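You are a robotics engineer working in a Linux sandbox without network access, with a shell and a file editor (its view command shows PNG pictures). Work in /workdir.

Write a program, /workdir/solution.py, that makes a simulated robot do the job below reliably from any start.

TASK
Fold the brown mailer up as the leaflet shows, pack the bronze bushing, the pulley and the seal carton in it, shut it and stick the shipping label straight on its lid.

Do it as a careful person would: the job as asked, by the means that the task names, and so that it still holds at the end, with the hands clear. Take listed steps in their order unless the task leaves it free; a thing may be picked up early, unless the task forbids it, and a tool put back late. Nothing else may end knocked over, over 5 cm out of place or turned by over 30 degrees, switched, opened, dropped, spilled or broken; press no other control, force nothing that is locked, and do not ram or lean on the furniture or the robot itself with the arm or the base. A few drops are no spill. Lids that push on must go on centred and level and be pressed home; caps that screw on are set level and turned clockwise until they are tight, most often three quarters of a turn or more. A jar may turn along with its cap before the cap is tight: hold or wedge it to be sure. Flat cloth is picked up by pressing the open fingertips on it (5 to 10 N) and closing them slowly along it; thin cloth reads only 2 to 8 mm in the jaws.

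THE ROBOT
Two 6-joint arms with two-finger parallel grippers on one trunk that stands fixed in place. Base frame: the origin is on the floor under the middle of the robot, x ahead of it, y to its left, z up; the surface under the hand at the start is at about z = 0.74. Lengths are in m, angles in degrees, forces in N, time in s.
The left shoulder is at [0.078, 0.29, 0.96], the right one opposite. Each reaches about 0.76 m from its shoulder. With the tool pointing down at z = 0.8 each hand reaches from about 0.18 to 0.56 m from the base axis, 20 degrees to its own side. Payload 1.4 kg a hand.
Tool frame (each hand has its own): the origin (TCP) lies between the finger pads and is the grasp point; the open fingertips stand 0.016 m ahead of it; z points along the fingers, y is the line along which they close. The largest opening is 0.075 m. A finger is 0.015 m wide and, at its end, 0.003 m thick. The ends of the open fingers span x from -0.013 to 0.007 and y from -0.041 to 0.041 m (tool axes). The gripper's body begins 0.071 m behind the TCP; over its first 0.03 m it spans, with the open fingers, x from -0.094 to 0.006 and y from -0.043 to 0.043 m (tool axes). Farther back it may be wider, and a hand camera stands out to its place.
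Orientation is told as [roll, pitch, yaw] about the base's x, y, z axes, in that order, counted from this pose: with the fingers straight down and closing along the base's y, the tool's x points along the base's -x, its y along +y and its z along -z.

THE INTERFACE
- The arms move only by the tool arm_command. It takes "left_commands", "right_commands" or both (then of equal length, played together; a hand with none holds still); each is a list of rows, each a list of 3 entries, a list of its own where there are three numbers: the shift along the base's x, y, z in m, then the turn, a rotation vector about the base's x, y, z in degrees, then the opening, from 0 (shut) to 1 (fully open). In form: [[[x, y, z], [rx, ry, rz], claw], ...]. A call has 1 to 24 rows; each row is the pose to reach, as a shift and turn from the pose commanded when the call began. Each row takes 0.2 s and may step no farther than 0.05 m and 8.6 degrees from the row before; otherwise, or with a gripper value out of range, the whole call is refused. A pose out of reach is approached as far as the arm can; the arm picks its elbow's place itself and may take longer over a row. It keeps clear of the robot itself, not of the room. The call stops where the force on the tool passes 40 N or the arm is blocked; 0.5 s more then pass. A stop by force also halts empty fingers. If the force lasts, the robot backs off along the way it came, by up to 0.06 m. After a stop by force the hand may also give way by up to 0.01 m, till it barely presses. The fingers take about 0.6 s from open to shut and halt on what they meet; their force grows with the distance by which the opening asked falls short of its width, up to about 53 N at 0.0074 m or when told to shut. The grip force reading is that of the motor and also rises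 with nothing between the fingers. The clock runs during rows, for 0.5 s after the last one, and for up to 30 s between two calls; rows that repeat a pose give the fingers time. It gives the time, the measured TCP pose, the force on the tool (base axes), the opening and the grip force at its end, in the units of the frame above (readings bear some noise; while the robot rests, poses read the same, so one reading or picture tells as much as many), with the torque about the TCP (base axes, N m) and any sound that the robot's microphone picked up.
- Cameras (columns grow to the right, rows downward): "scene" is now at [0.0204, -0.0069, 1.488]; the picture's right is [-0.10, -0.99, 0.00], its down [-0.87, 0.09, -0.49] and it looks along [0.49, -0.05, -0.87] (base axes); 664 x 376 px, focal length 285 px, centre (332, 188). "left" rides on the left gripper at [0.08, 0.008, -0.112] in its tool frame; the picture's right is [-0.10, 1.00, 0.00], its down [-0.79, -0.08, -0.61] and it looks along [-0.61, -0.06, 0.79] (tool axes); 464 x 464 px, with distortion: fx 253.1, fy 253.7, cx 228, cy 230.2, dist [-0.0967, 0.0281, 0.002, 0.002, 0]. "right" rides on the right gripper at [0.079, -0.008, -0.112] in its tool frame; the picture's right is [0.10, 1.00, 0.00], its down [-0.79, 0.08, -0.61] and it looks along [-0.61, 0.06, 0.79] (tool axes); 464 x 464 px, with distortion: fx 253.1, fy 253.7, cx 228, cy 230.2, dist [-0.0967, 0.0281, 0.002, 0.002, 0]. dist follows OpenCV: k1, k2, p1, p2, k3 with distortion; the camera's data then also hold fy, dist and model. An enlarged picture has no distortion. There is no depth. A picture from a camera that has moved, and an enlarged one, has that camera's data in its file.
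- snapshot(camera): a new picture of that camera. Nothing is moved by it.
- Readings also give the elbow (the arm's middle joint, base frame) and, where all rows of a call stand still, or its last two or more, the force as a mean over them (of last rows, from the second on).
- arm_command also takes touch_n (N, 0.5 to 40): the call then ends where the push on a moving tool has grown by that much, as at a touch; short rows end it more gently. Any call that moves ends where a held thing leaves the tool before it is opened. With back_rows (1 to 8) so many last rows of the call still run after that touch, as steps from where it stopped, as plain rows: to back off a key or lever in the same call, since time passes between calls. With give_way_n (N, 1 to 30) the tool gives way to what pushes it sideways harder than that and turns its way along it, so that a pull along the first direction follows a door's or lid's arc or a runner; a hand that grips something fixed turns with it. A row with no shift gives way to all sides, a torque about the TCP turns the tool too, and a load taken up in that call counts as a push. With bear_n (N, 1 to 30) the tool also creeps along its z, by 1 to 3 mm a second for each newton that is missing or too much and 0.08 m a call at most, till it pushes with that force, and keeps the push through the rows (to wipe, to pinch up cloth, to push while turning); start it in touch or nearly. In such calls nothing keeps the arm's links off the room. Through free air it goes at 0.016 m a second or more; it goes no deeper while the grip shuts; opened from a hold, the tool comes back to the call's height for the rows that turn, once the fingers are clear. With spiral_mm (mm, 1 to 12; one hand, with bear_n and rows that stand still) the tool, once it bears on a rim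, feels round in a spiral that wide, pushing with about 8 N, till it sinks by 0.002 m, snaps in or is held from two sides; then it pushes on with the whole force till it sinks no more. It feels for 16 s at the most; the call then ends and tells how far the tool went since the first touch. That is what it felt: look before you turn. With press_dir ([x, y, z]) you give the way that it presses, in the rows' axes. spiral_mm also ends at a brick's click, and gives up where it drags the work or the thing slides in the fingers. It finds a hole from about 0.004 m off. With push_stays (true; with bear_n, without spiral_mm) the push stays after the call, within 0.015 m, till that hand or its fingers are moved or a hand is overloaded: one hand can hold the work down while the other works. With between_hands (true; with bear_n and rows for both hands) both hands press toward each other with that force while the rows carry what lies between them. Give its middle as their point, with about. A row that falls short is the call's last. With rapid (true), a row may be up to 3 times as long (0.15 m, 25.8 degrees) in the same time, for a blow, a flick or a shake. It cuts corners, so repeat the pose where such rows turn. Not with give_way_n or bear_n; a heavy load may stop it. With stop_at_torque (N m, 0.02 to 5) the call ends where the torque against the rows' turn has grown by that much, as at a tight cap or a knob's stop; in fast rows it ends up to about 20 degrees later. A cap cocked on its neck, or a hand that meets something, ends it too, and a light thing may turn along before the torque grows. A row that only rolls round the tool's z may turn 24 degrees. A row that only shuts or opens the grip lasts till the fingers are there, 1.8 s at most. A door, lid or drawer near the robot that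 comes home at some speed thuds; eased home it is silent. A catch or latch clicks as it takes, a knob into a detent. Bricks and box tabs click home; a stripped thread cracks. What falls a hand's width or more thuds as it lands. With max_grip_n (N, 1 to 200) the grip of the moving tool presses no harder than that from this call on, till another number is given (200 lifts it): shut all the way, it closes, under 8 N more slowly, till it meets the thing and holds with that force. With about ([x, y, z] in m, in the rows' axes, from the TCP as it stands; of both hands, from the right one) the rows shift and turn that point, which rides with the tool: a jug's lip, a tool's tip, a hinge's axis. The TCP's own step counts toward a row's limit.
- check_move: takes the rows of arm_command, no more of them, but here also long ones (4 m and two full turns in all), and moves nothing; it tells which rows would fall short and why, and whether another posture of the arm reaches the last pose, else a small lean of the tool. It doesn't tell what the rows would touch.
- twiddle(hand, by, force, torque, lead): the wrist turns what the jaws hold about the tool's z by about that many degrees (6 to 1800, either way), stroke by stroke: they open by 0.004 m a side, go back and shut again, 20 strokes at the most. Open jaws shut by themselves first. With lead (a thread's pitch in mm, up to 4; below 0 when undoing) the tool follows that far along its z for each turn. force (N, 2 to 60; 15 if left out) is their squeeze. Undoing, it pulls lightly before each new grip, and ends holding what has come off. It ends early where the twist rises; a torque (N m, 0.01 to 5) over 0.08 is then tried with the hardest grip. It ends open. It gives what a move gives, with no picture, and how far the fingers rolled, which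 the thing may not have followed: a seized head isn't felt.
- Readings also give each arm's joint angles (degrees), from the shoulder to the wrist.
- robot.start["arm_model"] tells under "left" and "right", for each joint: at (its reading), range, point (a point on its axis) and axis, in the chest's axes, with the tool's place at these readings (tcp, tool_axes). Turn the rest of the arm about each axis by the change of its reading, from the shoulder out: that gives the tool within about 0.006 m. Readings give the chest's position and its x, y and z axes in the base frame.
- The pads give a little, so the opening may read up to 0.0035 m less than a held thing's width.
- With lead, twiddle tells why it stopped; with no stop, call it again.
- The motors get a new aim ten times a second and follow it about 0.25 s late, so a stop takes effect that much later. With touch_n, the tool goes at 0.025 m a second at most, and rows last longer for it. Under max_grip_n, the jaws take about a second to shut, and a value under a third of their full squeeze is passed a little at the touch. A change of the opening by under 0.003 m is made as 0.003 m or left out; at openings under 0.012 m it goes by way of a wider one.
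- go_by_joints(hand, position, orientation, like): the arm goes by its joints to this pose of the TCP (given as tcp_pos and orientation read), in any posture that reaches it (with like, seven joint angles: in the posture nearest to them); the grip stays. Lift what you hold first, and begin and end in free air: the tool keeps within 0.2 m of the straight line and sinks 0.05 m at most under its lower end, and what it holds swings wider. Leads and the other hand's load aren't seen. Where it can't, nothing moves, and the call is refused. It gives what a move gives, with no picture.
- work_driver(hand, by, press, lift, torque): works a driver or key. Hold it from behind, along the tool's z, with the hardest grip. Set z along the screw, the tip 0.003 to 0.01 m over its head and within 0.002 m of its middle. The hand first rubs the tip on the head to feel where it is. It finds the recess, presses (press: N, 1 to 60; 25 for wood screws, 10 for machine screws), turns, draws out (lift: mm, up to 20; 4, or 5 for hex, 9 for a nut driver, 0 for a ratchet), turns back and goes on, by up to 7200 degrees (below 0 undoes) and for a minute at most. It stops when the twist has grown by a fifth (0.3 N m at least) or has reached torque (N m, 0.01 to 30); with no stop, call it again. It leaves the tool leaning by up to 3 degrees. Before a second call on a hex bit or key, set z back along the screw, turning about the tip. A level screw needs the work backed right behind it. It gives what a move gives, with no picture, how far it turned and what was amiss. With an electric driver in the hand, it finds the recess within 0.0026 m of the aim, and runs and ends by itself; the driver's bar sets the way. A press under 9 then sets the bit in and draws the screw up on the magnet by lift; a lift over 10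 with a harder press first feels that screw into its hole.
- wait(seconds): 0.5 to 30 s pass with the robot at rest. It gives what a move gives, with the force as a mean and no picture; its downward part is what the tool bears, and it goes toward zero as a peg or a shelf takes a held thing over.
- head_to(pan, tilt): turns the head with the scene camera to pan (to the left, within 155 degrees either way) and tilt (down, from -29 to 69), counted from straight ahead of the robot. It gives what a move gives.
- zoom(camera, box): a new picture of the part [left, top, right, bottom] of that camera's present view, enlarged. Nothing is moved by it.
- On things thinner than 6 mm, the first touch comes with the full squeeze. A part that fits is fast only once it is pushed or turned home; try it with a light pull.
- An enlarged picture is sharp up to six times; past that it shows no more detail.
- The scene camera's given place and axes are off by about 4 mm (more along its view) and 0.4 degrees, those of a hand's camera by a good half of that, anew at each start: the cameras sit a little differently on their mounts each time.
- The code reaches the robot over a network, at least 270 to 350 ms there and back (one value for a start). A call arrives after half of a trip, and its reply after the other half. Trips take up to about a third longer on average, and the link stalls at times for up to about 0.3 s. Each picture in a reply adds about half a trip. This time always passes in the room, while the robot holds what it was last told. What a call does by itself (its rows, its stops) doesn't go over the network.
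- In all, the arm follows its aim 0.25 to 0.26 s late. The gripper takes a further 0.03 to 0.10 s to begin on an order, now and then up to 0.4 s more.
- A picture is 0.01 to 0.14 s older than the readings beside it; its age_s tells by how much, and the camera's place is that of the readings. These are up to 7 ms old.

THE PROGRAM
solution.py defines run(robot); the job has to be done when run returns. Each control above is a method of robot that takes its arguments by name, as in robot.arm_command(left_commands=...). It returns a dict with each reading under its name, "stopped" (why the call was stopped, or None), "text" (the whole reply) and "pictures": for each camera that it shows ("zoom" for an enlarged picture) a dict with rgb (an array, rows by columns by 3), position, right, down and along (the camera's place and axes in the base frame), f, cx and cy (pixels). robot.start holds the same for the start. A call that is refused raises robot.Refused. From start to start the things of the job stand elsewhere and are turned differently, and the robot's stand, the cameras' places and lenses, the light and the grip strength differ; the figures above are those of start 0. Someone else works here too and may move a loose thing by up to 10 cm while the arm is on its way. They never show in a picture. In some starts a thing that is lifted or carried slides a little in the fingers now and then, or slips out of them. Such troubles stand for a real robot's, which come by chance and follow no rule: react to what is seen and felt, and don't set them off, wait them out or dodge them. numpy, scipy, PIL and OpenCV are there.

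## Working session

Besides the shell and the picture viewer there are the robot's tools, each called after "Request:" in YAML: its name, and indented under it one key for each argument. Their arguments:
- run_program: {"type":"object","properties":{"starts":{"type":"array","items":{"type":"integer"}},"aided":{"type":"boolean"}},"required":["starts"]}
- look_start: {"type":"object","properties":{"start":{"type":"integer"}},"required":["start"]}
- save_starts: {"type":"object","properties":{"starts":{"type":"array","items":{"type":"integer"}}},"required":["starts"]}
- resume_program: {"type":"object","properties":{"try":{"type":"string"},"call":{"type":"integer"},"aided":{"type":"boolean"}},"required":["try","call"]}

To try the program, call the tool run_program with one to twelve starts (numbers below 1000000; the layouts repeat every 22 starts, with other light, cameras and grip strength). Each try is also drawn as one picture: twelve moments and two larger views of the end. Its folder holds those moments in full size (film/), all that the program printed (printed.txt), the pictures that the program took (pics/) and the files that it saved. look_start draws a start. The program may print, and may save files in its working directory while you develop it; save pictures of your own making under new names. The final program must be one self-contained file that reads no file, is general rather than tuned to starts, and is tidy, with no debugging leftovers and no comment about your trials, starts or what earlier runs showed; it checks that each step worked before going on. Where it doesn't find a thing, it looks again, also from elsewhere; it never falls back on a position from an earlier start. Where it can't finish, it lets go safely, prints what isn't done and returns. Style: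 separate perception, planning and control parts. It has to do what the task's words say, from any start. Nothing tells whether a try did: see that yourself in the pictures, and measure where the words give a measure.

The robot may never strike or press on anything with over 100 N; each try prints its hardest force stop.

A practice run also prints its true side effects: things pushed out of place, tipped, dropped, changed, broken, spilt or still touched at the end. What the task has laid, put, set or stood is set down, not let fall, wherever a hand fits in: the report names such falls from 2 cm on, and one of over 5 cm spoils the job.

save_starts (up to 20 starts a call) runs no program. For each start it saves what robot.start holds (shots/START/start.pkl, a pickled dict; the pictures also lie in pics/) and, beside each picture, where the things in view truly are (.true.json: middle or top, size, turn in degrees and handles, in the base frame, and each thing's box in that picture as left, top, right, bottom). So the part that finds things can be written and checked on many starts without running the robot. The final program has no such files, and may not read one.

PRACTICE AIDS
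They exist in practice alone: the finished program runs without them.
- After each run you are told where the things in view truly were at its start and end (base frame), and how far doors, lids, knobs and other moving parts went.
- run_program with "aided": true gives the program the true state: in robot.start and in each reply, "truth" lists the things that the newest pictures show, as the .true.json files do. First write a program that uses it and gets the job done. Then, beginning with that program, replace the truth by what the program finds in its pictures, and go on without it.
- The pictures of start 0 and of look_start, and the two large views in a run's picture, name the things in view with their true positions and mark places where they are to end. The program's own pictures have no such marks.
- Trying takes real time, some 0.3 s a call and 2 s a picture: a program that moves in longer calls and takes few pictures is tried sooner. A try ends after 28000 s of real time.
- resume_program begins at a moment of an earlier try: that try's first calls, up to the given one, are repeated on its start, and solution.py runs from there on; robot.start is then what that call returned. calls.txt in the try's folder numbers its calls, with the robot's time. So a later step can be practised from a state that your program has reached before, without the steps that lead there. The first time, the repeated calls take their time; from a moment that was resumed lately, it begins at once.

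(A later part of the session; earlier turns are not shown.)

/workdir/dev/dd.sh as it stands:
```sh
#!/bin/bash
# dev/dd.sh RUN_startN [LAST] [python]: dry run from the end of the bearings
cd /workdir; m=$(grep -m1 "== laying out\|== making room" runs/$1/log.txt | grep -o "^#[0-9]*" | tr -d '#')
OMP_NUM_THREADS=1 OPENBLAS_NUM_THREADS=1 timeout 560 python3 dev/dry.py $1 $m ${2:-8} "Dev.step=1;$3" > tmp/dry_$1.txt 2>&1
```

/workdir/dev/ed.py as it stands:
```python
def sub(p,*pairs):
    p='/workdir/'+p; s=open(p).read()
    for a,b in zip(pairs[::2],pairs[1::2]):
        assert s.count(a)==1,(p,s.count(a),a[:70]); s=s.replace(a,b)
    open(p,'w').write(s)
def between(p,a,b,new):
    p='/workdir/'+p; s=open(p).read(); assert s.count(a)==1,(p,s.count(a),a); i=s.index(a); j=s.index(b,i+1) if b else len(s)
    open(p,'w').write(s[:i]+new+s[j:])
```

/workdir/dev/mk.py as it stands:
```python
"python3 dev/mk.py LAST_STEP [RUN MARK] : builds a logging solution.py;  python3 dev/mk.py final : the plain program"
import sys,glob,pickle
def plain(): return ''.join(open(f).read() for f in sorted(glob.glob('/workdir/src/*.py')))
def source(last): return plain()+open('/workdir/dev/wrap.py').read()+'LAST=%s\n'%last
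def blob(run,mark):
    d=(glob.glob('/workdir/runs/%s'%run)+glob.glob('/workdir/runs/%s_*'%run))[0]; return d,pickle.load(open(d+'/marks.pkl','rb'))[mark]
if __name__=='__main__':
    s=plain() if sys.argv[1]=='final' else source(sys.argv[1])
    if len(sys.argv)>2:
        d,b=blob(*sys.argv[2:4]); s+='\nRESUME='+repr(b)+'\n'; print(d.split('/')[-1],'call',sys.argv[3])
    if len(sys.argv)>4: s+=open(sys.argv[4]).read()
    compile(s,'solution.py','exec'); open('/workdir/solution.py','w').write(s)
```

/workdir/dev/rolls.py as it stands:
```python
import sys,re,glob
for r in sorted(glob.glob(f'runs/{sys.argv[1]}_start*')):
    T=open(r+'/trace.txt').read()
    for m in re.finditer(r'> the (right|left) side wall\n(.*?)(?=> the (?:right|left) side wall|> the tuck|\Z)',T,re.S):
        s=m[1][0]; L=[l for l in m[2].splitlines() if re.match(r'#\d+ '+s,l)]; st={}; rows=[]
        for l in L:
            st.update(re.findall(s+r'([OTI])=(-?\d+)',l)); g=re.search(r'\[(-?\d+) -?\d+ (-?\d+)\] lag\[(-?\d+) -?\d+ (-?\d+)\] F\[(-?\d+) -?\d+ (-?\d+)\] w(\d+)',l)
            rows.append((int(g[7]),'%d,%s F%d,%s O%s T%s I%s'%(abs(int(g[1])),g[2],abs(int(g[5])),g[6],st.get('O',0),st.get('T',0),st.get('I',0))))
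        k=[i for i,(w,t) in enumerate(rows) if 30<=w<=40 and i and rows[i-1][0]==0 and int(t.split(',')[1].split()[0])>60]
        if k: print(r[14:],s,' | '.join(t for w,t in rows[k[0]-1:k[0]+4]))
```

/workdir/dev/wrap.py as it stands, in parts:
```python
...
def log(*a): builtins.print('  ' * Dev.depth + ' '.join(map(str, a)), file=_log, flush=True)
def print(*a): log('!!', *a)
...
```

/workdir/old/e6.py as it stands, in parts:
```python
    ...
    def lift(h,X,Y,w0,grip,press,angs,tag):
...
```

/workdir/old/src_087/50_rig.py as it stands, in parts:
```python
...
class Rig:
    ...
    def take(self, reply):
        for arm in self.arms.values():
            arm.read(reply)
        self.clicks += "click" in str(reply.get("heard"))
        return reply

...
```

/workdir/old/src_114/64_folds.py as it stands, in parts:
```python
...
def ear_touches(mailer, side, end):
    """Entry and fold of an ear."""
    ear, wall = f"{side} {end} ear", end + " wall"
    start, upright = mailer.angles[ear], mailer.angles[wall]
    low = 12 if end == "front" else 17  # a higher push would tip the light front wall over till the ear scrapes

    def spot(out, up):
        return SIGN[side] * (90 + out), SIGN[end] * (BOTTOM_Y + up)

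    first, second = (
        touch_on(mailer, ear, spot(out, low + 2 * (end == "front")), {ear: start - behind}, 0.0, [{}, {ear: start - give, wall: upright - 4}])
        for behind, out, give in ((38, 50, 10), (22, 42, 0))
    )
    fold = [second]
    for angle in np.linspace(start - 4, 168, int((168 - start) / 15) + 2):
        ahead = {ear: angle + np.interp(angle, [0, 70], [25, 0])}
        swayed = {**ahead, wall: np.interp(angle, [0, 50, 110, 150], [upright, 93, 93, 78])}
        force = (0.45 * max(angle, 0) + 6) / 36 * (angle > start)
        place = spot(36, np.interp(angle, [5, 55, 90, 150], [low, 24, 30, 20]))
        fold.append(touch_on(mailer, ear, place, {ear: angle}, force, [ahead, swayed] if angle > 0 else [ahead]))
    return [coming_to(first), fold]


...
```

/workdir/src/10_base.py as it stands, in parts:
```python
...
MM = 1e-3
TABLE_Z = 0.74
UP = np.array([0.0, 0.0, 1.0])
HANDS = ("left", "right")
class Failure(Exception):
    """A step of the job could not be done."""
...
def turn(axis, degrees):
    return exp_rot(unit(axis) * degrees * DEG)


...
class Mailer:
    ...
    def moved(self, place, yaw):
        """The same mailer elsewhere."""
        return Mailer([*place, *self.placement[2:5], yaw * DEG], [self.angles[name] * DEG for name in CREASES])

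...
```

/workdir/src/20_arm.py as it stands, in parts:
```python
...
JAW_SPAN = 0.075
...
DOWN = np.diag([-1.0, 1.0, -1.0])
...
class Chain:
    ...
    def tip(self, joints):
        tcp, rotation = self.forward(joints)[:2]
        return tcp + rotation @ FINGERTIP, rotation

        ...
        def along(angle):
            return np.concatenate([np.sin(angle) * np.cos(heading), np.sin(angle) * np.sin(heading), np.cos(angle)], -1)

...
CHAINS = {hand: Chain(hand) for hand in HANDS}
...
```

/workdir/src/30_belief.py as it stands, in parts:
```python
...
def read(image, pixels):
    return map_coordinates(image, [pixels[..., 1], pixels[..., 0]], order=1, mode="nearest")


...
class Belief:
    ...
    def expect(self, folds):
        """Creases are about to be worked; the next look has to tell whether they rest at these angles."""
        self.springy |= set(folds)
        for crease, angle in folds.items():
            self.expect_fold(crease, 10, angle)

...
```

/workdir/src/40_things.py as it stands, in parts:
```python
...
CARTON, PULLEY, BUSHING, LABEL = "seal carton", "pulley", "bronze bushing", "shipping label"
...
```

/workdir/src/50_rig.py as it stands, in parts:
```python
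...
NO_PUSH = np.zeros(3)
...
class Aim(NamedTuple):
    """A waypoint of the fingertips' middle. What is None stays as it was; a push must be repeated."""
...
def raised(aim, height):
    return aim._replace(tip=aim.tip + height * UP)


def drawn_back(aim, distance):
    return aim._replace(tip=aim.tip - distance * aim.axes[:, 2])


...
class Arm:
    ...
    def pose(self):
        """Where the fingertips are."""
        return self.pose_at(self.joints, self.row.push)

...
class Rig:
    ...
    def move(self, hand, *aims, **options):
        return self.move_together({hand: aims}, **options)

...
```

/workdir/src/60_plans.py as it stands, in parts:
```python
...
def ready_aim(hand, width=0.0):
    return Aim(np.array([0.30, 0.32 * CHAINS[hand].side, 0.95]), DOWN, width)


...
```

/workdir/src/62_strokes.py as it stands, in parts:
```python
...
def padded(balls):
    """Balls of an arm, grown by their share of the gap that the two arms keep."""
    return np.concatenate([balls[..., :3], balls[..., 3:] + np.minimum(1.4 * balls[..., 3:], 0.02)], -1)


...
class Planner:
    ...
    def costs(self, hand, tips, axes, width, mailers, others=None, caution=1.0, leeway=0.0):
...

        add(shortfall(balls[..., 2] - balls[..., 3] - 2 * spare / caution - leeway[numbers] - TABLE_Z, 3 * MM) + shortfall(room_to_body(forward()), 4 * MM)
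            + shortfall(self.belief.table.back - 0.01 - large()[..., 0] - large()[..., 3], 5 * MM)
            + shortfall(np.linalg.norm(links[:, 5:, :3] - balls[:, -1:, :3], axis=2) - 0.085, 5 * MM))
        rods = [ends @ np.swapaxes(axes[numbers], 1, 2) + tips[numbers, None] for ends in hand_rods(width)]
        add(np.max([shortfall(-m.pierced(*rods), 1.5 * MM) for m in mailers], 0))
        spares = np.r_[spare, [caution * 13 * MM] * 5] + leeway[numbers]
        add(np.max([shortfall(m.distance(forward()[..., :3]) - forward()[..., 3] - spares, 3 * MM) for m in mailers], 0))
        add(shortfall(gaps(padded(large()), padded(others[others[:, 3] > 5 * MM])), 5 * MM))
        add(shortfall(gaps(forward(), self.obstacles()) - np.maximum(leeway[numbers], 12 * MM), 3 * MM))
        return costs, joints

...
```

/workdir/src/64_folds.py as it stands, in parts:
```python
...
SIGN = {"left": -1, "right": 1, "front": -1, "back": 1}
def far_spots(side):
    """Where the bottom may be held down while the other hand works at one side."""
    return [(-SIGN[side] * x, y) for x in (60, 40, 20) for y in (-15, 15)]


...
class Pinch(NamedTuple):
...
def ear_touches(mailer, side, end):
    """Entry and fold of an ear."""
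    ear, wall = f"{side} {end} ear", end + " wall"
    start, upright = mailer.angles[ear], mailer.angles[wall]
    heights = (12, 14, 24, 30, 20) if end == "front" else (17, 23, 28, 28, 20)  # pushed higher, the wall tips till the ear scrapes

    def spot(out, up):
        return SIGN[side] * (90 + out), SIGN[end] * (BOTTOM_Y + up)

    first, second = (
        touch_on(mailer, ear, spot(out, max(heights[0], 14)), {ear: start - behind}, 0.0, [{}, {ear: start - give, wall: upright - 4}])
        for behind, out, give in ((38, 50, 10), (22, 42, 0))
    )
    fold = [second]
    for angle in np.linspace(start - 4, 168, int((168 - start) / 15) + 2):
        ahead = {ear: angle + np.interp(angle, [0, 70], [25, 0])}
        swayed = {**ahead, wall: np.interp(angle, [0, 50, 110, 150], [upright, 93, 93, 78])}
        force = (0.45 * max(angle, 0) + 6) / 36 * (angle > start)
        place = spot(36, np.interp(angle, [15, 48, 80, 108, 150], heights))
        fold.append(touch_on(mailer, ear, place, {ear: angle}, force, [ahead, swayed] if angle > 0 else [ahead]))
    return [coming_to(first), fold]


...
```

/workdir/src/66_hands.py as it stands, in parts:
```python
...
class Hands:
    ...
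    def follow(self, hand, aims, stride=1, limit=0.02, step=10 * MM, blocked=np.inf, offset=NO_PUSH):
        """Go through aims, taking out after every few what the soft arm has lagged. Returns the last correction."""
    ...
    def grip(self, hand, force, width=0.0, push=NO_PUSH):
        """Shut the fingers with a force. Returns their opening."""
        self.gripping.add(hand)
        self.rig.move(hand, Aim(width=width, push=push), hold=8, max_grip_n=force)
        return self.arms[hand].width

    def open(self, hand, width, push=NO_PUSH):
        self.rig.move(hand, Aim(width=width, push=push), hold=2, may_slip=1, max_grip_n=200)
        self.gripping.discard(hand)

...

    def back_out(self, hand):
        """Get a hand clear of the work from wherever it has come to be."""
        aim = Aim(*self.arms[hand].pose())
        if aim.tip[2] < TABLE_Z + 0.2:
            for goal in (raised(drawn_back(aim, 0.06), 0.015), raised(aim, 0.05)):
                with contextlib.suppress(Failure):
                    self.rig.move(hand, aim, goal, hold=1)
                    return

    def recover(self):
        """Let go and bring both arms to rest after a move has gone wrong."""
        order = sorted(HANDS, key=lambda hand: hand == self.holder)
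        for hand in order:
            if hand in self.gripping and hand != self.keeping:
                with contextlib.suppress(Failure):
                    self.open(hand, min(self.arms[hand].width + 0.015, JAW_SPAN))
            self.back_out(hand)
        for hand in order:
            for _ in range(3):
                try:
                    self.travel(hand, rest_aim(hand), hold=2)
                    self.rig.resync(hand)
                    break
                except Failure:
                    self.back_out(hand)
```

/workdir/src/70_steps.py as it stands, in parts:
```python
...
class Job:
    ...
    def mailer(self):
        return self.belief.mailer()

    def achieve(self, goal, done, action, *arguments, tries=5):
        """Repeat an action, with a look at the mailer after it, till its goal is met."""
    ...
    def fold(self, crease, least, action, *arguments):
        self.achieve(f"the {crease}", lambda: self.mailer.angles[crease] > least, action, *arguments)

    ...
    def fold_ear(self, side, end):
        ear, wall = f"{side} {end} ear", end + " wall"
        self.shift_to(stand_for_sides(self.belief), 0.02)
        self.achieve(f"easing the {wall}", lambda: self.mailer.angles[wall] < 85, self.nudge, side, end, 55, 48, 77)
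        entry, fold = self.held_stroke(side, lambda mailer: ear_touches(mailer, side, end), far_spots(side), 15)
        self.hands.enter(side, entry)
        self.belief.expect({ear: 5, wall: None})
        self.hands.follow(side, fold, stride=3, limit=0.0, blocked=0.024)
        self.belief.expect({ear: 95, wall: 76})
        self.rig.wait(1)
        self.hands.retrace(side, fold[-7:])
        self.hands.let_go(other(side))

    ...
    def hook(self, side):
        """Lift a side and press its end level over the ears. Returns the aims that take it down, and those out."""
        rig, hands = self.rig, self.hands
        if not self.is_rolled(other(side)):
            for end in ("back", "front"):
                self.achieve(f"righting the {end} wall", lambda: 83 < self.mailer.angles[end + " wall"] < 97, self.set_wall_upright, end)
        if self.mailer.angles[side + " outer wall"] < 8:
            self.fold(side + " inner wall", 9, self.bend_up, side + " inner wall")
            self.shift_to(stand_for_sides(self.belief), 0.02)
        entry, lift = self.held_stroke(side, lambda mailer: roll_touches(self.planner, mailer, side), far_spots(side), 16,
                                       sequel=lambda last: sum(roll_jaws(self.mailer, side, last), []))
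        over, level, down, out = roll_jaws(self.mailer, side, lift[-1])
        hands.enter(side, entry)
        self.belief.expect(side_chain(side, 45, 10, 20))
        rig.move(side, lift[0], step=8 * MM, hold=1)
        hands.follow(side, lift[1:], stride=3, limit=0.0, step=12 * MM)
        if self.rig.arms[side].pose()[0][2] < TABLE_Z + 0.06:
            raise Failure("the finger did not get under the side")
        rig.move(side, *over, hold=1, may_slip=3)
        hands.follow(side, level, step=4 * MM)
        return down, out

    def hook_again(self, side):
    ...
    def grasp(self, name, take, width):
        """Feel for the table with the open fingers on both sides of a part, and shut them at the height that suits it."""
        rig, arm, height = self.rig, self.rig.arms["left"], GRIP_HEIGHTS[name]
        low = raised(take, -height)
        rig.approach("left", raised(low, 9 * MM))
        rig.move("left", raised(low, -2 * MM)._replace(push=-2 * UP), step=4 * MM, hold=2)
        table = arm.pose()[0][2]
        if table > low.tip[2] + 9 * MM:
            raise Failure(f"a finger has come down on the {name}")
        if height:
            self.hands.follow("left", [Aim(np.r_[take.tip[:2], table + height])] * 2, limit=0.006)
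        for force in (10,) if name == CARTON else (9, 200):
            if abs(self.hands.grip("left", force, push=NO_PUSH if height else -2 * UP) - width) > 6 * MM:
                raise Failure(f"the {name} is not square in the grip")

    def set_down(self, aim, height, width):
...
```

```bash
cd /workdir && cat > tmp/earlag.py <<'E'
import re,glob,sys
import numpy as np
for d in sorted(glob.glob('runs/%s_start*'%sys.argv[1])):
    L=open(d+'/log.txt').read()
    m=re.search(r'#(\d+) == folding the ears',L); n=re.search(r'#(\d+) == rolling',L)
    if not m: continue
    a=int(m[1]); b=int(n[1]) if n else 9999
    out=[]
    for l in open(d+'/trace.txt'):
        m=re.match(r'#(\d+) (\w) \[(.*?)\] lag\[(.*?)\]',l)
        if m and a<=int(m[1])<=b:
            e=re.search(r'([lr][fb]e)=(-?\d+)',l); w=re.search(r'([fb]w)=(-?\d+)',l); z=int(m[3].split()[2]); lag=np.linalg.norm([float(x) for x in m[4].split()])
            if e and z<45: out.append(f"{e[1]}{e[2]}{'/'+w[2] if w else ''}:{lag:.0f}")
    print(d.split('_')[-1],' '.join(out))
E
python3 tmp/earlag.py 115
```

```text
start101 lbe-18:5 lbe16/82:5 lbe57:5 lbe104:4 lbe159/80:3 lbe172:5 lbe97:1 lfe-27/85:2 lfe2/87:6 lfe24/96:16 lfe86/93:11 lfe147/90:6 lfe172/81:5 lfe97:6 rbe-26/83:9 rbe8:12 rbe55/78:12 rbe104/75:3 rbe158/71:5 rbe172/64:9 rbe97/69:5 rfe-26/86:3 rfe3/93:2 rfe38:9 rfe93:3 rfe146/88:6 rfe172/85:7 rfe97:4
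start102 lbe-27/83:4 lbe17:5 lbe60:4 lbe106:4 lbe156/80:4 lbe172:5 lbe97:1 lfe-24/84:3 lfe8/92:4 lfe21/97:19 lfe22/83:1 lfe57:4 lfe107:2 lfe171:11 lfe99:4 rbe-24/83:8 rbe9:12 rbe54:10 rbe101/80:3 rbe159/71:7 rbe172/69:10 rbe97:1 rfe-20/85:4 rfe13/93:2 rfe44:10 rfe106/88:1 rfe157/84:4 rfe172/82:5 rfe97:3
start106 lbe-19:5 lbe16/83:2 lbe62/86:4 lbe107/84:3 lbe161/80:6 lbe172:6 lbe98:1 lfe-28/84:1 lfe3/86:3 lfe27/96:12 lfe88/93:8 lfe147/88:5 lfe172/81:4 lfe98:2 rbe-24/84:6 rbe13:11 rbe57/77:11 rbe100:4 rbe157/69:7 rbe172/67:7 rbe97/69:11 rfe-26/84:5 rfe-1/93:5 rfe38:9 rfe94:2 rfe143/88:5 rfe172/81:6 rfe97:4
start111 lbe-16/84:5 lbe25:7 lbe57:5 lbe110:2 lbe162/80:6 lbe172:4 lbe97:2 lfe-31:4 lfe-0/88:6 lfe20/98:18 lfe17/85:3 lfe54:4 lfe109:4 lfe164/82:8 lfe172/80:5 lfe98:4 rbe-22/86:6 rbe13:11 rbe57/80:12 rbe105/75:6 rbe157/67:9 rbe172:10 rbe96/70:3 rfe-26/85:3 rfe0/93:2 rfe38:7 rfe95:1 rfe143/87:5 rfe172/82:7 rfe97:5
start113 lbe-15/84:3 lbe21:4 lbe55:4 lbe109:1 lbe159/80:5 lbe172:5 lbe97:1 lfe-39/80:18 lfe-24/85:1 lfe11/92:2 lfe25/96:15 lfe22/84:2 lfe56:4 lfe109:3 lfe166:7 lfe172/80:5 lfe98:3 rbe-14/82:5 rbe19/86:5 rbe54:4 rbe101/82:4 rbe151/71:5 rbe171:7 rbe96/70:4 rfe-26/84:4 rfe8/93:4 rfe41:10 rfe106/90:4 rfe161/86:5 rfe172/80:3 rfe97:4
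start124 lbe-20:6 lbe12:5 lbe60/82:5 lbe108/84:4 lbe160/80:5 lbe172:5 lbe97:2 lfe-19/81:2 lfe13/92:5 lfe42:13 lfe109/87:2 lfe167/84:9 lfe172/79:5 lfe98:5 rbe-28/83:6 rbe4:12 rbe51:14 rbe100/76:4 rbe156/70:4 rbe172/62:7 rbe97/70:4 rfe-9/91:38 rfe-16:10 rfe28:5 rfe61/80:12 rfe126:7 rfe172/77:7 rfe97:2
start127 lbe-23/82:4 lbe17:4 lbe64/84:5 lbe110:4 lbe157/80:3 lbe172:4 lbe96:2 lfe-29/83:2 lfe2/87:4 lfe20/97:16 lfe20/84:1 lfe50:3 lfe93:4 lfe152/82:8 lfe172:6 lfe97:2 rbe-17:6 rbe16/88:5 rbe53:4 rbe106/82:3 rbe160/72:7 rbe172/70:7 rbe97:2 rfe-28/84:3 rfe-1/93:4 rfe38:7 rfe96:3 rfe148/87:5 rfe172/82:4 rfe97:4
start21 lbe-20/86:5 lbe20:5 lbe56:4 lbe111:2 lbe165/80:9 lbe172:4 lbe98:1 lfe-28/84:2 lfe1/88:4 lfe21/97:18 lfe5:20 rbe-39:5 rbe-24/85:8 rbe12:11 rbe55/79:10 rbe102:4 rbe160/71:9 rbe172/69:10 rbe97:3 rfe-26/85:2 rfe-0/94:3 rfe29:10 rfe44/71:25
start31 lbe-13/84:3 lbe23:5 lbe55/87:4 lbe108/85:2 lbe163/80:5 lbe172:3 lbe98:6 lfe-27/85:2 lfe7/92:2 lfe25/96:16 lfe28:25 lfe18/84:1 lfe58/91:2 lfe107/88:4 lfe168/86:10 lfe172/81:5 lfe98:1 rbe-16:5 rbe14:5 rbe56/83:6 rbe103:3 rbe150/71:6 rbe168/69:8 rbe94:2 rfe-28/84:2 rfe-0/91:4 rfe42:3 rfe74:11 rfe139/83:3 rfe172/75:8 rfe96/78:4
start32 lbe-13/83:5 lbe24:5 lbe57:5 lbe106:2 lbe156/80:6 lbe172:7 lbe97:1 lfe-28/84:1 lfe7/92:2 lfe22/97:15 lfe21/82:2 lfe52:5 lfe105:4 lfe170:9 lfe172/79:3 lfe99:3 rbe-14:4 rbe21/84:5 rbe54:4 rbe103/82:2 rbe154/71:6 rbe171:8 rbe96/69:5 rfe-30/83:3 rfe-4/92:4 rfe41:4 rfe72:13 rfe143/83:1 rfe172/77:7 rfe97/78:2
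start35 lbe-25/83:6 lbe16/86:6 lbe53:6 lbe105:2 lbe161/80:5 lbe172:4 lbe97:3 lfe-24/86:3 lfe6:6 lfe28/95:19 lfe30:27 lfe24/83:3 lfe56:4 lfe102:2 lfe165:9 lfe172/81:6 lfe98:1 rbe-18/85:1 rbe15:1 rbe54/87:4 rbe108/84:2 rbe157/72:6 rbe172/64:17 rbe97/70:1 rfe-26/85:2 rfe0/93:2 rfe42:5 rfe95:2 rfe146/86:6 rfe172/81:5 rfe97:4
```

```bash
cd /workdir && grep -n "rest_aim" src/*.py | cut -c1-150; sed -n '/^def rest_aim/,/^def calibration_aims/p' src/60_plans.py; sed -n 300,470p src/64_folds.py
```

```text
src/60_plans.py:8:def rest_aim(hand):
src/62_strokes.py:89:        return self.swept(hand, [rest_aim(hand)])
src/66_hands.py:21:            if np.linalg.norm(self.arms[hand].aim().tip - rest_aim(hand).tip) > 0.03:
src/66_hands.py:22:                self.travel(hand, rest_aim(hand))
src/66_hands.py:127:                    self.travel(hand, rest_aim(hand), hold=2)
src/70_steps.py:79:        self.rig.swing({hand: [rest_aim(hand)] for hand in HANDS})
src/70_steps.py:101:        rig.swing({hand: [ready_aim(hand), rest_aim(hand)]})
src/70_steps.py:540:        hands.travel(backer, rest_aim(backer))
src/70_steps.py:626:        hands.travel("left", rest_aim("left"))
def rest_aim(hand):
    """Out of the scene camera's way."""
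    side = CHAINS[hand].side
    return Aim(np.array([0.26, 0.50 * side, 0.96]), turn(UP, 20 * side) @ DOWN, 0.0)


def ready_aim(hand, width=0.0):
    return Aim(np.array([0.30, 0.32 * CHAINS[hand].side, 0.95]), DOWN, width)


def leaning(toward, lean, camera_side):
    """Axes of a tool whose wrist leans from the vertical toward a level direction."""
    level = unit([toward[0], toward[1], 0])
    return turn(np.cross(UP, level), lean) @ tool_axes(-UP, unit([camera_side[0], camera_side[1], 0]))


def room_to_body(balls):
    """How far balls keep from the plate on which the arms stand."""
    return np.maximum(balls[..., 0] - 0.18, balls[..., 2] - 0.895) - balls[..., 3]


def free_sweep(arm, start, end, other_balls, table):
    """Whether an arm keeps off the robot and off whatever may stand on the table between two postures."""
    for joints in np.linspace(start, end, 8):
        balls = arm.chain.balls(joints, 0.0)
        floor = TABLE_Z + np.where(balls[:, 1] < -0.04, 0.11, 0.05)
        if ((balls[:, 2] - balls[:, 3] < floor).any() or balls[:, 0].max() > table.back - 0.06
                or gap_between(balls, other_balls) < 0.05 or room_to_body(balls[:-12]).min() < 0.015):
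            return False
    return True


def calibration_aims(arm, other_arm, mailer, table, count):
    cost, number = planner.choose(hand, sequences, [[stage] for stage in stages[:1] + stages], others)
    require_room(hand, cost)
    return sequences[number]


def plan_wing(planner, mailer, side, others, top=82):
    """The twist that gives a wing its first fold; a finger that pushed on the flat wing would bend the lid instead."""
    wing, lid, options = side + " lid wing", mailer.angles["lid"], []
    for lean in np.arange(min(lid, -12), -3, 7):
        stages = [mailer.folded({wing: angle, "lid": lean}) for angle in (*np.linspace(mailer.angles[wing], top, 7), 41)]
        sequences = []
        for slant, camera in itertools.product((40, 50, 60, 70, 80), (-1, 1)):
            spot = SIGN[side] * (130 - 17 * sin(slant)), 188 - 17 * cos(slant)
            aims = twisting(wing, stages, [NO_PUSH] * len(stages), spot, SIGN[side] * slant, camera)
            to_wing = mailer.on_panel(wing, *spot) - aims[1].tip
            sequences.append([aim._replace(tip=aim.tip + to_wing) for aim in aims[:2]] + aims[2:])
        cost, number = planner.choose(side, sequences, [[mailer]] * 2 + [[stage] for stage in stages[1:]], others)
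        options.append((cost + ((lean - lid) / 8) ** 2, side, sequences[number]))
    return best_option(options)[1]


def wing_touches(mailer, side):
    """Entry behind a half-folded wing, and the stroke that presses it flat on the lid, which sways and gives."""
    wing = side + " lid wing"
    start, lid, spot = mailer.angles[wing], mailer.angles["lid"], (SIGN[side] * 123, 164)
    first, second = (touch_on(mailer, wing, spot, {wing: start - behind}, shapes=[{}, {"lid": lid + 6}]) for behind in (30, 12))
    fold = [second]
    for angle in [*np.linspace(start + 8, 135, 6), 150, 163, 172, 174]:
        sway = np.interp(angle, [start, start + 20, 105, 135, 150, 163, 172, 174], [lid, lid + 7, lid, lid - 7, *(min(lid - 12, -36) - np.array([0, 7, 14, 18]))])
        ahead = {wing: min(angle, 172), "lid": sway}
        fold.append(touch_on(mailer, wing, spot, ahead, (0.4 * angle + 30) / 41))
    return [coming_to(first), fold]


def astride(mailer, front, rear, camera, lean, push=NO_PUSH):
    """Jaws whose fingertips are at two places, one behind the other."""
    across = mailer.way(1, 0, 0)
    along = np.cross(unit(rear - front), across)
    axes = tool_axes(along * cos(lean) - across * sin(lean), camera * (across * cos(lean) + along * sin(lean)))
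    return Aim((front + rear) / 2, axes, np.linalg.norm(rear - front), push)


DRAWING_STAGES = 5  # of those below, the ones in which an open lid pulls the box forward


def shutting(mailer):
    """The stages of shutting the lid: its shape, the places of the front and the rear fingertip, and their push.

    The front finger draws the lid over by its tuck flap, takes that afresh near its end and folds it till it has passed
    behind the front wall; then it lets go, and the rear finger presses the lid down.
    """
    lid, tuck, stages = mailer.angles["lid"], mailer.angles["tuck flap"], []

    def add(lid, tuck, down_flap, off_flap, tuck_force, lid_force):
        shape = mailer.folded({"lid": lid, "tuck flap": tuck})
        front, rear = shape.on_panel("tuck flap", 0, 214.2 + down_flap, -1.4 - off_flap), shape.on_panel("lid", 0, 179, -1.4)
        if lid < 30:
            slope = np.interp(lid, [0, 30], [10, 0])
            rear = front + 0.058 * mailer.way(0, cos(slope), sin(slope))
        elif lid > 70:
            front = rear - 0.058 * mailer.way(0, cos(12), sin(12))
        stages.append((shape, front, rear, tuck_force * shape.face("tuck flap") + lid_force * shape.face("lid")))

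    if lid < 20:
        add(lid, tuck, 24, 0, 0, 0)
        for angle, more, down_flap, force in ((-12, 0, 24, 0.3), (5, 3, 26, 0.5), (18, 8, 30, 1), (29, 12, 34, 1.5)):
            if angle > lid + 8:
                add(angle, tuck + more, down_flap, 0, force, 0)
        add(40, tuck + 10, 34, 0, 0.5, 1)
    landing, spring = max(lid, 46), np.interp(lid, [0, 45], [2, 0])
    add(landing, tuck, 38, 9, 0, spring)
    for share in (0, 1 / 3, 2 / 3, 1):
        add(landing + share * (48 - landing), tuck + 4 + share * (108 - tuck), 38, 0, 2.8 * share, spring)
    for stage in ((54, 117, 38, 0, 3, 2.5), (60, 117, 38, 0, 3, 3), (66, 113, 35, 0, 2.5, 3), (68, 105, 30, 13, 0, 3),
                  (76, 100, 0, 0, 0, 4), (84, 95, 0, 0, 0, 5), (90, 90, 0, 0, 0, 8)):
        add(*stage)
    return stages


def plan_shut(planner, mailer):
    """The hand and the aims that swing the lid down while they steer the tuck flap in behind the front wall."""
    stages, ways = shutting(mailer), list(itertools.product((-1, 1), (-30, -20, -10, 0, 10, 20, 30)))
    sequences = [[astride(mailer, front, rear, *way, push) for _, front, rear, push in stages] for way in ways]
    sequences = [[drawn_back(aims[0], 0.04)._replace(push=NO_PUSH), *aims] for aims in sequences]
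    loose = [[aim._replace(tip=aim.tip + 4 * MM * UP, width=aim.width + 4 * MM, push=NO_PUSH) for aim in aims] for aims in sequences]
    options = []
    for hand in HANDS:
        cost, number = planner.choose(hand, loose, [[stage[0]] for stage in stages[:1] + stages], planner.idle(other(hand)),
                                      np.array([(lean / 30) ** 2 for _, lean in ways]))
        options.append((cost, hand, sequences[number]))
    return best_option(options)


def backing_touches(mailer, hand, end):
    """Entry of a fingertip that stands next to the front or the back wall, so that the box cannot slide that way."""
    shapes = [mailer] + [shape for shape, *_ in shutting(mailer)[:DRAWING_STAGES]] * (end == "front")
    return [coming_to(Touch(mailer.at(SIGN[hand] * 25, SIGN[end] * (BOTTOM_Y + 5), 35), shapes, mailer.way(0, -SIGN[end], 0)))]


def press_touches(mailer):
    """Entry and push that press the nearly shut lid home."""
    lid = min(mailer.angles["lid"], 80)
    first = touch_on(mailer, "lid", (0, 200), {"lid": lid - 8}, shapes=[{}])
    push = [touch_on(mailer, "lid", (0, 200), {"lid": angle, "tuck flap": 182 - angle}, force) for angle, force in ((lid, 1), (84, 4), (90, 10))]
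    return [coming_to(first, 0.04)[::2], push]


# ======================================================================================
# Planning: the parts and the label
# ======================================================================================

CLEAR_X, CLEAR_Y = 71.0, -40.0  # the wings and the tuck flap come down beyond these lines
GRIP_HEIGHTS = {CARTON: 0.0, PULLEY: 0.0, BUSHING: 7 * MM}  # of the fingertips: the bushing is taken above its flange


class Carry(NamedTuple):
    take: Aim
    put: Aim
    width: float


def radius_of(name):
    """The radius of a round part's top."""
    return np.hypot(*SHAPES[name][-1, :2])


def above(aim, height):
    """An aim some way up, half along the tool's lean, with the fingers left as they are."""
    return Aim(aim.tip + height * aim.axes[:, 2] * [0.5, 0.5, 1] / aim.axes[2, 2], aim.axes)


def plan_take(planner, name, headings):
    """The cost of the left hand's best grip on a part, as upright as it can be, and that grip."""
    place, grips, leans = planner.belief.things[name].place, [], np.array([0, 12, 20, 28, 36, 44, 50])
    for lean, heading in itertools.product(leans, headings):
        toward = np.array([cos(heading), sin(heading), 0])
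        offset = sin(lean) * (7 * UP - 12 * toward) * MM  # a corner of the pads is lowest, and their middle meets the part's
        grips.append(Aim(place + offset + GRIP_HEIGHTS[name] * UP, leaning(toward, lean, toward), 0.068))
    cost, number = planner.choose("left", [[raised(aim, 5 * MM), drawn_back(aim, 0.08)] for aim in grips],
                                  [[planner.belief.mailer()]] * 2, None, np.repeat(leans / 8, len(headings)) ** 2)
    return cost, grips[number]


def plan_put(planner, name, take, places, width):
    """The cost and the aim of setting a part down at one of some places: narrow way along the box, maybe tilted on its rim."""
    mailer = planner.belief.mailer()
    body = (planner.belief.things[name].at(SHAPES[name]) - take.tip) @ take.axes
    tilts = np.degrees(np.arccos(np.clip(ATTITUDES[:, 2] @ take.axes[2], -1, 1)))
    puts, penalties = [], []
    for place, number in itertools.product(places, np.flatnonzero(tilts < 28)):
        points = body @ ATTITUDES[number].T
        puts.append(Aim(place - np.r_[points[:, :2].mean(0), points[:, 2].min()], ATTITUDES[number], width))
        penalties.append((tilts[number] / 10) ** 2 + (max(np.ptp(points @ mailer.axes[:, 0]) - 0.042, 0) / (2 * MM)) ** 2)
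    sequences = [[above(put, height)._replace(width=width) for height in (0.002, 0.04, 0.08)] for put in puts]
    cost, number = planner.choose("left", sequences, [[mailer]] * 3, None, np.array(penalties))
    return cost, puts[number]


def plan_carry(planner, name, places, opening):
    """How a part is taken and set down at one of some places."""
    yaw, options = planner.belief.things[name].yaw, []
    ways = [(0.04, (yaw, yaw + 180)), (0.05, (yaw - 90, yaw + 90))] if name == CARTON else [(2 * radius_of(name), range(0, 360, 15))]
    for width, headings in ways:
        take_cost, take = plan_take(planner, name, headings)
        put_cost, put = plan_put(planner, name, take, places, width + opening)
        options.append((take_cost + put_cost, "left", Carry(take, put, width)))
    return best_option(options)[1]


def outline_in(mailer, name, sighting):
    """The upper outline of a part in the mailer's frame, in mm."""
```

```bash
cd /workdir && python3 - <<'E'
import sys; sys.path.insert(0,'dev')
from ed import *
# 1 ears
sub('src/64_folds.py',
'''    heights = (12, 14, 24, 30, 20) if end == "front" else (17, 23, 28, 28, 20)  # pushed higher, the wall tips till the ear scrapes
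''','''    low = 12 if end == "front" else 17  # a higher push would tip the light front wall over till the ear scrapes
''',
'spot(out, max(heights[0], 14))','spot(out, max(low, 14))',
'np.interp(angle, [15, 48, 80, 108, 150], heights)','np.interp(angle, [5, 55, 90, 150], [low, 24, 30, 20])',
'''    return [(-SIGN[side] * x, y) for x in (60, 40, 20) for y in (-15, 15)]''',
'''    return [(-SIGN[side] * x, y) for x, y in [*itertools.product((60, 40, 20), (-15, 15)), (50, 0), (62, 0)]]''')
sub('src/70_steps.py',
'''        self.achieve(f"easing the {wall}", lambda: self.mailer.angles[wall] < 85, self.nudge, side, end, 55, 48, 77)
''','''        most, goal = (80, 66) if end == "front" else (85, 77)  # the push on an ear tips its wall inward, the light one more
        self.achieve(f"easing the {wall}", lambda: self.mailer.angles[wall] < most, self.nudge, side, end, 55, 48, goal)
''',
'''        self.hands.follow(side, fold, stride=3, limit=0.0, blocked=0.024)
        self.belief.expect({ear: 95, wall: 76})
''','''        self.hands.follow(side, fold[:-6], stride=2, limit=0.0, blocked=0.017)
        self.belief.expect({ear: 95, wall: 76})
        self.hands.follow(side, fold[-6:], stride=3, limit=0.0, blocked=0.024)
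''',
'''        if height:
            self.hands.follow("left", [Aim(np.r_[take.tip[:2], table + height])] * 2, limit=0.006)
        for force in (10,) if name == CARTON else (9, 200):
            if abs(self.hands.grip("left", force, push=NO_PUSH if height else -2 * UP) - width) > 6 * MM:
                raise Failure(f"the {name} is not square in the grip")
''','''        push = NO_PUSH if height else -1.5 * UP
        self.hands.follow("left", [Aim(np.r_[take.tip[:2], table + height], push=push)] * (2 if height else 1), limit=0.006)
        for _ in range(3):
            if self.hands.grip("left", 10, push=push) < width + 6 * MM:
                break
            rig.move("left", raised(arm.aim(), 1.5 * MM), hold=1)  # the fingers may be stuck on the table
        if name != CARTON:
            self.hands.grip("left", 200, push=push)
        if abs(arm.width - width) > 6 * MM:
            raise Failure(f"the {name} is not square in the grip")
''',
'''        hands.follow(side, lift[1:], stride=3, limit=0.0, step=12 * MM)
        if self.rig.arms[side].pose()[0][2] < TABLE_Z + 0.06:
            raise Failure("the finger did not get under the side")
        rig.move(side, *over, hold=1, may_slip=3)
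        hands.follow(side, level, step=4 * MM)
''','''        hands.follow(side, lift[1:], stride=3, limit=0.0, step=12 * MM)
        if self.rig.arms[side].pose()[0][2] < TABLE_Z + 0.06:
            raise Failure("the finger did not get under the side")
        offset = hands.follow(side, lift[-1:] * 2, limit=0.012, step=4 * MM)
        offset = hands.follow(side, over, stride=3, limit=0.016, offset=offset)
        hands.follow(side, level, step=4 * MM, offset=offset)
''')
sub('src/62_strokes.py',
'padded(others[others[:, 3] > 5 * MM])), 5 * MM))','padded(others[others[:, 3] > 5 * MM])), 3 * MM))')
sub('src/60_plans.py','''    """Out of the scene camera's way."""''','''    """Out of the scene camera's way. The fingers stay as they are, so that they cannot take anything along."""''',
'turn(UP, 20 * side) @ DOWN, 0.0)','turn(UP, 20 * side) @ DOWN)')
between('src/66_hands.py','    def back_out(self, hand):','        for hand in order:\n            for _ in range(3):','''    def back_out(self, hand):
        """Get a hand clear of the work from wherever it has come to be. Returns whether it could be moved."""
        aim = Aim(*self.arms[hand].pose())
        if aim.tip[2] > TABLE_Z + 0.2:
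            return True
        aside = aim._replace(axes=turn([SIGN[hand], 0, 0], 12) @ aim.axes)  # with the wrist away from the other arm
        for way in ([raised(drawn_back(aim, 0.06), 0.015)], [raised(aim, 0.05)], [aside, raised(aside, 0.07)]):
            with contextlib.suppress(Failure):
                self.rig.move(hand, aim, *way, hold=1)
                return True
        return False

    def recover(self):
        """Let go and bring both arms to rest after a move has gone wrong."""
        order, stuck = sorted(HANDS, key=lambda hand: hand == self.holder), []
        for hand in order:
            if hand in self.gripping and hand != self.keeping:
                with contextlib.suppress(Failure):
                    self.open(hand, min(self.arms[hand].width + 0.015, JAW_SPAN))
            if not self.back_out(hand):
                stuck.append(hand)
        for hand in stuck:
            self.back_out(hand)
''')
E
grep -n "def turn" -A6 src/10_base.py; grep -n "def ready_aim" -A3 src/60_plans.py; grep -n "ready_aim(" src/*.py | cut -c1-120; python3 dev/rolls.py 115 | head -40
```

```text
56:def turn(axis, degrees):
57-    return exp_rot(unit(axis) * degrees * DEG)
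58-
59-
60-def tool_axes(along, camera_side):
61-    """Axes of a tool whose fingers point along one direction, its camera toward another."""
62-    z = unit(along)
14:def ready_aim(hand, width=0.0):
15-    return Aim(np.array([0.30, 0.32 * CHAINS[hand].side, 0.95]), DOWN, width)
16-
17-
src/60_plans.py:14:def ready_aim(hand, width=0.0):
src/62_strokes.py:212:        handy = [ready_aim(hand)] + [shifted(end, far) for end in (here, aim) for shifted in (rais
src/70_steps.py:90:        rig.swing({hand: [ready_aim(hand)]})
src/70_steps.py:95:                rig.swing({hand: [ready_aim(hand)]}, hold=2)
src/70_steps.py:101:        rig.swing({hand: [ready_aim(hand), rest_aim(hand)]})
src/70_steps.py:131:                self.hands.travel(hand, ready_aim(hand))
101 r 90,81 F7,1 O91 T4 I20 | 108,81 F1,2 O91 T12 I24 | 105,80 F6,7 O91 T16 I27 | 83,61 F4,3 O91 T86 I29 | 85,57 F3,2 O89 T93 I29
101 l 91,82 F3,2 O91 T7 I20 | 105,82 F1,-0 O91 T18 I27 | 100,78 F3,7 O91 T34 I33 | 94,68 F2,6 O91 T76 I30 | 89,61 F0,4 O91 T89 I30
102 r 90,82 F6,3 O91 T5 I19 | 106,83 F2,1 O91 T12 I26 | 104,81 F8,8 O91 T19 I31 | 83,62 F4,3 O91 T86 I33 | 85,60 F4,2 O91 T86 I35
102 l 90,82 F3,2 O91 T8 I21 | 105,82 F1,1 O91 T20 I26 | 101,79 F3,7 O91 T32 I32 | 90,66 F1,5 O91 T79 I29 | 87,60 F0,4 O91 T87 I29
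106 r 89,83 F5,1 O91 T7 I22 | 104,84 F1,3 O91 T18 I28 | 100,79 F5,5 O91 T34 I33 | 96,72 F2,10 O91 T63 I33 | 96,69 F3,15 O91 T67 I39
106 l 89,82 F2,1 O91 T8 I22 | 102,82 F1,2 O91 T18 I29 | 96,77 F2,5 O91 T35 I36 | 93,68 F1,5 O91 T66 I33 | 92,63 F1,5 O91 T84 I31
111 r 89,81 F6,2 O91 T6 I22 | 104,82 F2,2 O91 T16 I28 | 100,80 F5,6 O91 T24 I33 | 91,65 F0,5 O91 T83 I29 | 87,60 F2,4 O91 T86 I36
111 l 90,81 F4,3 O91 T7 I20 | 102,82 F0,2 O91 T24 I29 | 98,78 F4,7 O91 T31 I33 | 94,68 F2,7 O91 T72 I30 | 90,59 F0,4 O91 T92 I29
113 r 90,81 F6,1 O90 T5 I22 | 105,82 F2,3 O90 T15 I30 | 102,78 F7,6 O90 T24 I36 | 94,68 F4,5 O90 T72 I32 | 86,56 F1,4 O90 T94 I32
124 r 91,80 F6,3 O91 T4 I25 | 110,82 F2,3 O91 T8 I28 | 107,80 F7,7 O91 T10 I28 | 104,79 F9,10 O91 T24 I33 | 100,74 F11,16 O91 T66 I27
124 r 77,80 F4,1 O90 T47 I26 | 90,80 F4,1 O85 T52 I33 | 86,71 F3,3 O85 T66 I39 | 89,64 F4,2 O85 T78 I41 | 90,63 F5,2 O85 T78 I41
124 l 92,80 F3,2 O91 T6 I20 | 108,81 F2,2 O91 T16 I26 | 105,79 F4,8 O91 T20 I28 | 91,66 F2,5 O91 T81 I28 | 87,59 F0,4 O91 T88 I30
127 r 90,81 F6,2 O91 T7 I25 | 105,83 F1,2 O91 T16 I31 | 102,79 F7,6 O91 T22 I37 | 89,64 F3,4 O91 T76 I33 | 87,58 F2,2 O91 T85 I37
127 l 89,82 F2,3 O91 T8 I23 | 102,83 F1,2 O91 T23 I29 | 96,75 F2,5 O91 T45 I34 | 94,68 F2,6 O91 T72 I31 | 90,61 F0,5 O91 T89 I31
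31 r 91,78 F4,1 O90 T4 I19 | 107,80 F2,2 O90 T11 I24 | 105,78 F7,5 O90 T13 I24 | 100,75 F7,9 O90 T32 I29 | 78,51 F0,3 O88 T95 I31
31 l 92,81 F3,3 O90 T7 I20 | 107,82 F2,1 O90 T19 I26 | 103,77 F3,8 O90 T33 I31 | 91,65 F2,5 O90 T80 I28 | 89,61 F0,4 O90 T88 I28
32 r 90,81 F4,2 O91 T6 I21 | 106,82 F2,2 O91 T13 I27 | 104,79 F7,7 O91 T22 I32 | 91,65 F3,5 O91 T81 I29 | 85,54 F3,2 O89 T97 I32
32 l 90,80 F3,1 O91 T7 I21 | 102,83 F1,1 O91 T18 I29 | 97,78 F3,7 O91 T28 I34 | 93,68 F3,6 O91 T63 I32 | 90,60 F2,4 O91 T85 I32
35 r 90,81 F7,2 O91 T6 I21 | 107,81 F1,3 O91 T13 I26 | 104,80 F7,6 O91 T17 I28 | 89,66 F4,4 O91 T83 I28 | 83,53 F3,1 O91 T92 I35
35 l 90,81 F3,1 O91 T6 I20 | 104,82 F1,0 O91 T18 I28 | 100,79 F4,8 O91 T24 I33 | 91,67 F1,6 O91 T75 I31 | 87,59 F1,4 O91 T90 I31
```

```bash
cd /workdir && python3 - <<'E'
import sys; sys.path.insert(0,'dev')
from ed import *
sub('src/70_steps.py','limit=0.012, step=4 * MM)\n        offset = hands.follow(side, over, stride=3, limit=0.016, offset=offset)','limit=0.01, step=4 * MM)\n        offset = hands.follow(side, over, stride=3, limit=0.012, offset=offset)')
sub('src/60_plans.py','def ready_aim(hand, width=0.0):\n    return Aim(np.array([0.30, 0.32 * CHAINS[hand].side, 0.95]), DOWN, width)','def ready_aim(hand):\n    return Aim(np.array([0.30, 0.32 * CHAINS[hand].side, 0.95]), DOWN, 0.0)')
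E
python3 dev/mk.py 8; (bash dev/dd.sh 115_start113 & bash dev/dd.sh 115_start132; wait); for s in 113 132; do echo "== $s"; grep -i -E "trouble|fail|crash|Error|FINISHED|cost" tmp/dry_115_start$s.txt | cut -c1-150 | tail -12; done
```

```text
== 113
    plan left z [0.87, -0.14, -0.48] x [-0.5, -0.2, -0.8] cost 6.9
    plan left z [0.87, -0.14, -0.48] x [-0.5, -0.2, -0.8] cost 6.9
    plan right z [-0.94, -0.12, -0.32] x [0.3, -0.3, -0.9] cost 3.4
    plan right z [-0.94, -0.12, -0.32] x [0.3, -0.3, -0.9] cost 3.4
  carry lean 0 cost 5.8
  carry lean 0 cost 7.6
  carry lean 0 cost 0.4
  plan left z [0.34, 0.16, -0.93] x [-0.9, 0.1, -0.3] cost 2.2
label at yaw -90 [16, 52, 1] take lean 47 cost 3.2
label at yaw -65 [0, 52, -1] take lean 45 cost 0.5
  label at yaw -90 [16, 52, 1] take lean 47 cost 3.2
  cost left 44 hold<lay_label
== 132
    plan left z [0.0, 0.0, -1.0] x [-1.0, 0.0, 0.0] cost 0.0
    plan left z [0.87, -0.08, -0.49] x [-0.5, -0.1, -0.9] cost 7.9
    plan left z [0.87, -0.08, -0.49] x [-0.5, -0.1, -0.9] cost 7.9
    plan right z [-0.94, -0.12, -0.32] x [0.3, -0.3, -0.9] cost 3.4
    plan right z [-0.94, -0.12, -0.32] x [0.3, -0.3, -0.9] cost 3.4
  carry lean 0 cost 7.3
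  carry lean 0 cost 7.8
  carry lean 0 cost 0.8
  plan left z [0.34, 0.16, -0.93] x [-0.9, 0.1, -0.3] cost 2.2
label at yaw -90 [-8, 52, 1] take lean 46 cost 2.3
label at yaw -65 [0, 52, -1] take lean 45 cost 0.4
  label at yaw -90 [-8, 52, 1] take lean 46 cost 2.3
```

```bash
cd /workdir && grep -E "^ *cost|holder|hold<" tmp/dry_115_start113.txt | cut -c1-120 | uniq -c | head -20; tail -3 tmp/dry_115_start113.txt | cut -c1-200; tail -3 tmp/dry_115_start132.txt | cut -c1-200
```

```text
      2   cost left 13 stroke<held_stroke
      2     cost right 9 stroke<held_stroke
      1   cost left 9 hold<held_stroke
      1   cost right 24 hold<held_stroke
      1   cost left 44 hold<lay_label
  cost left 44 hold<lay_label
#586 > pressing the label on
ok 605 68 s
#590 > laying the label
#605 > pressing the label on
ok 624 66 s
```

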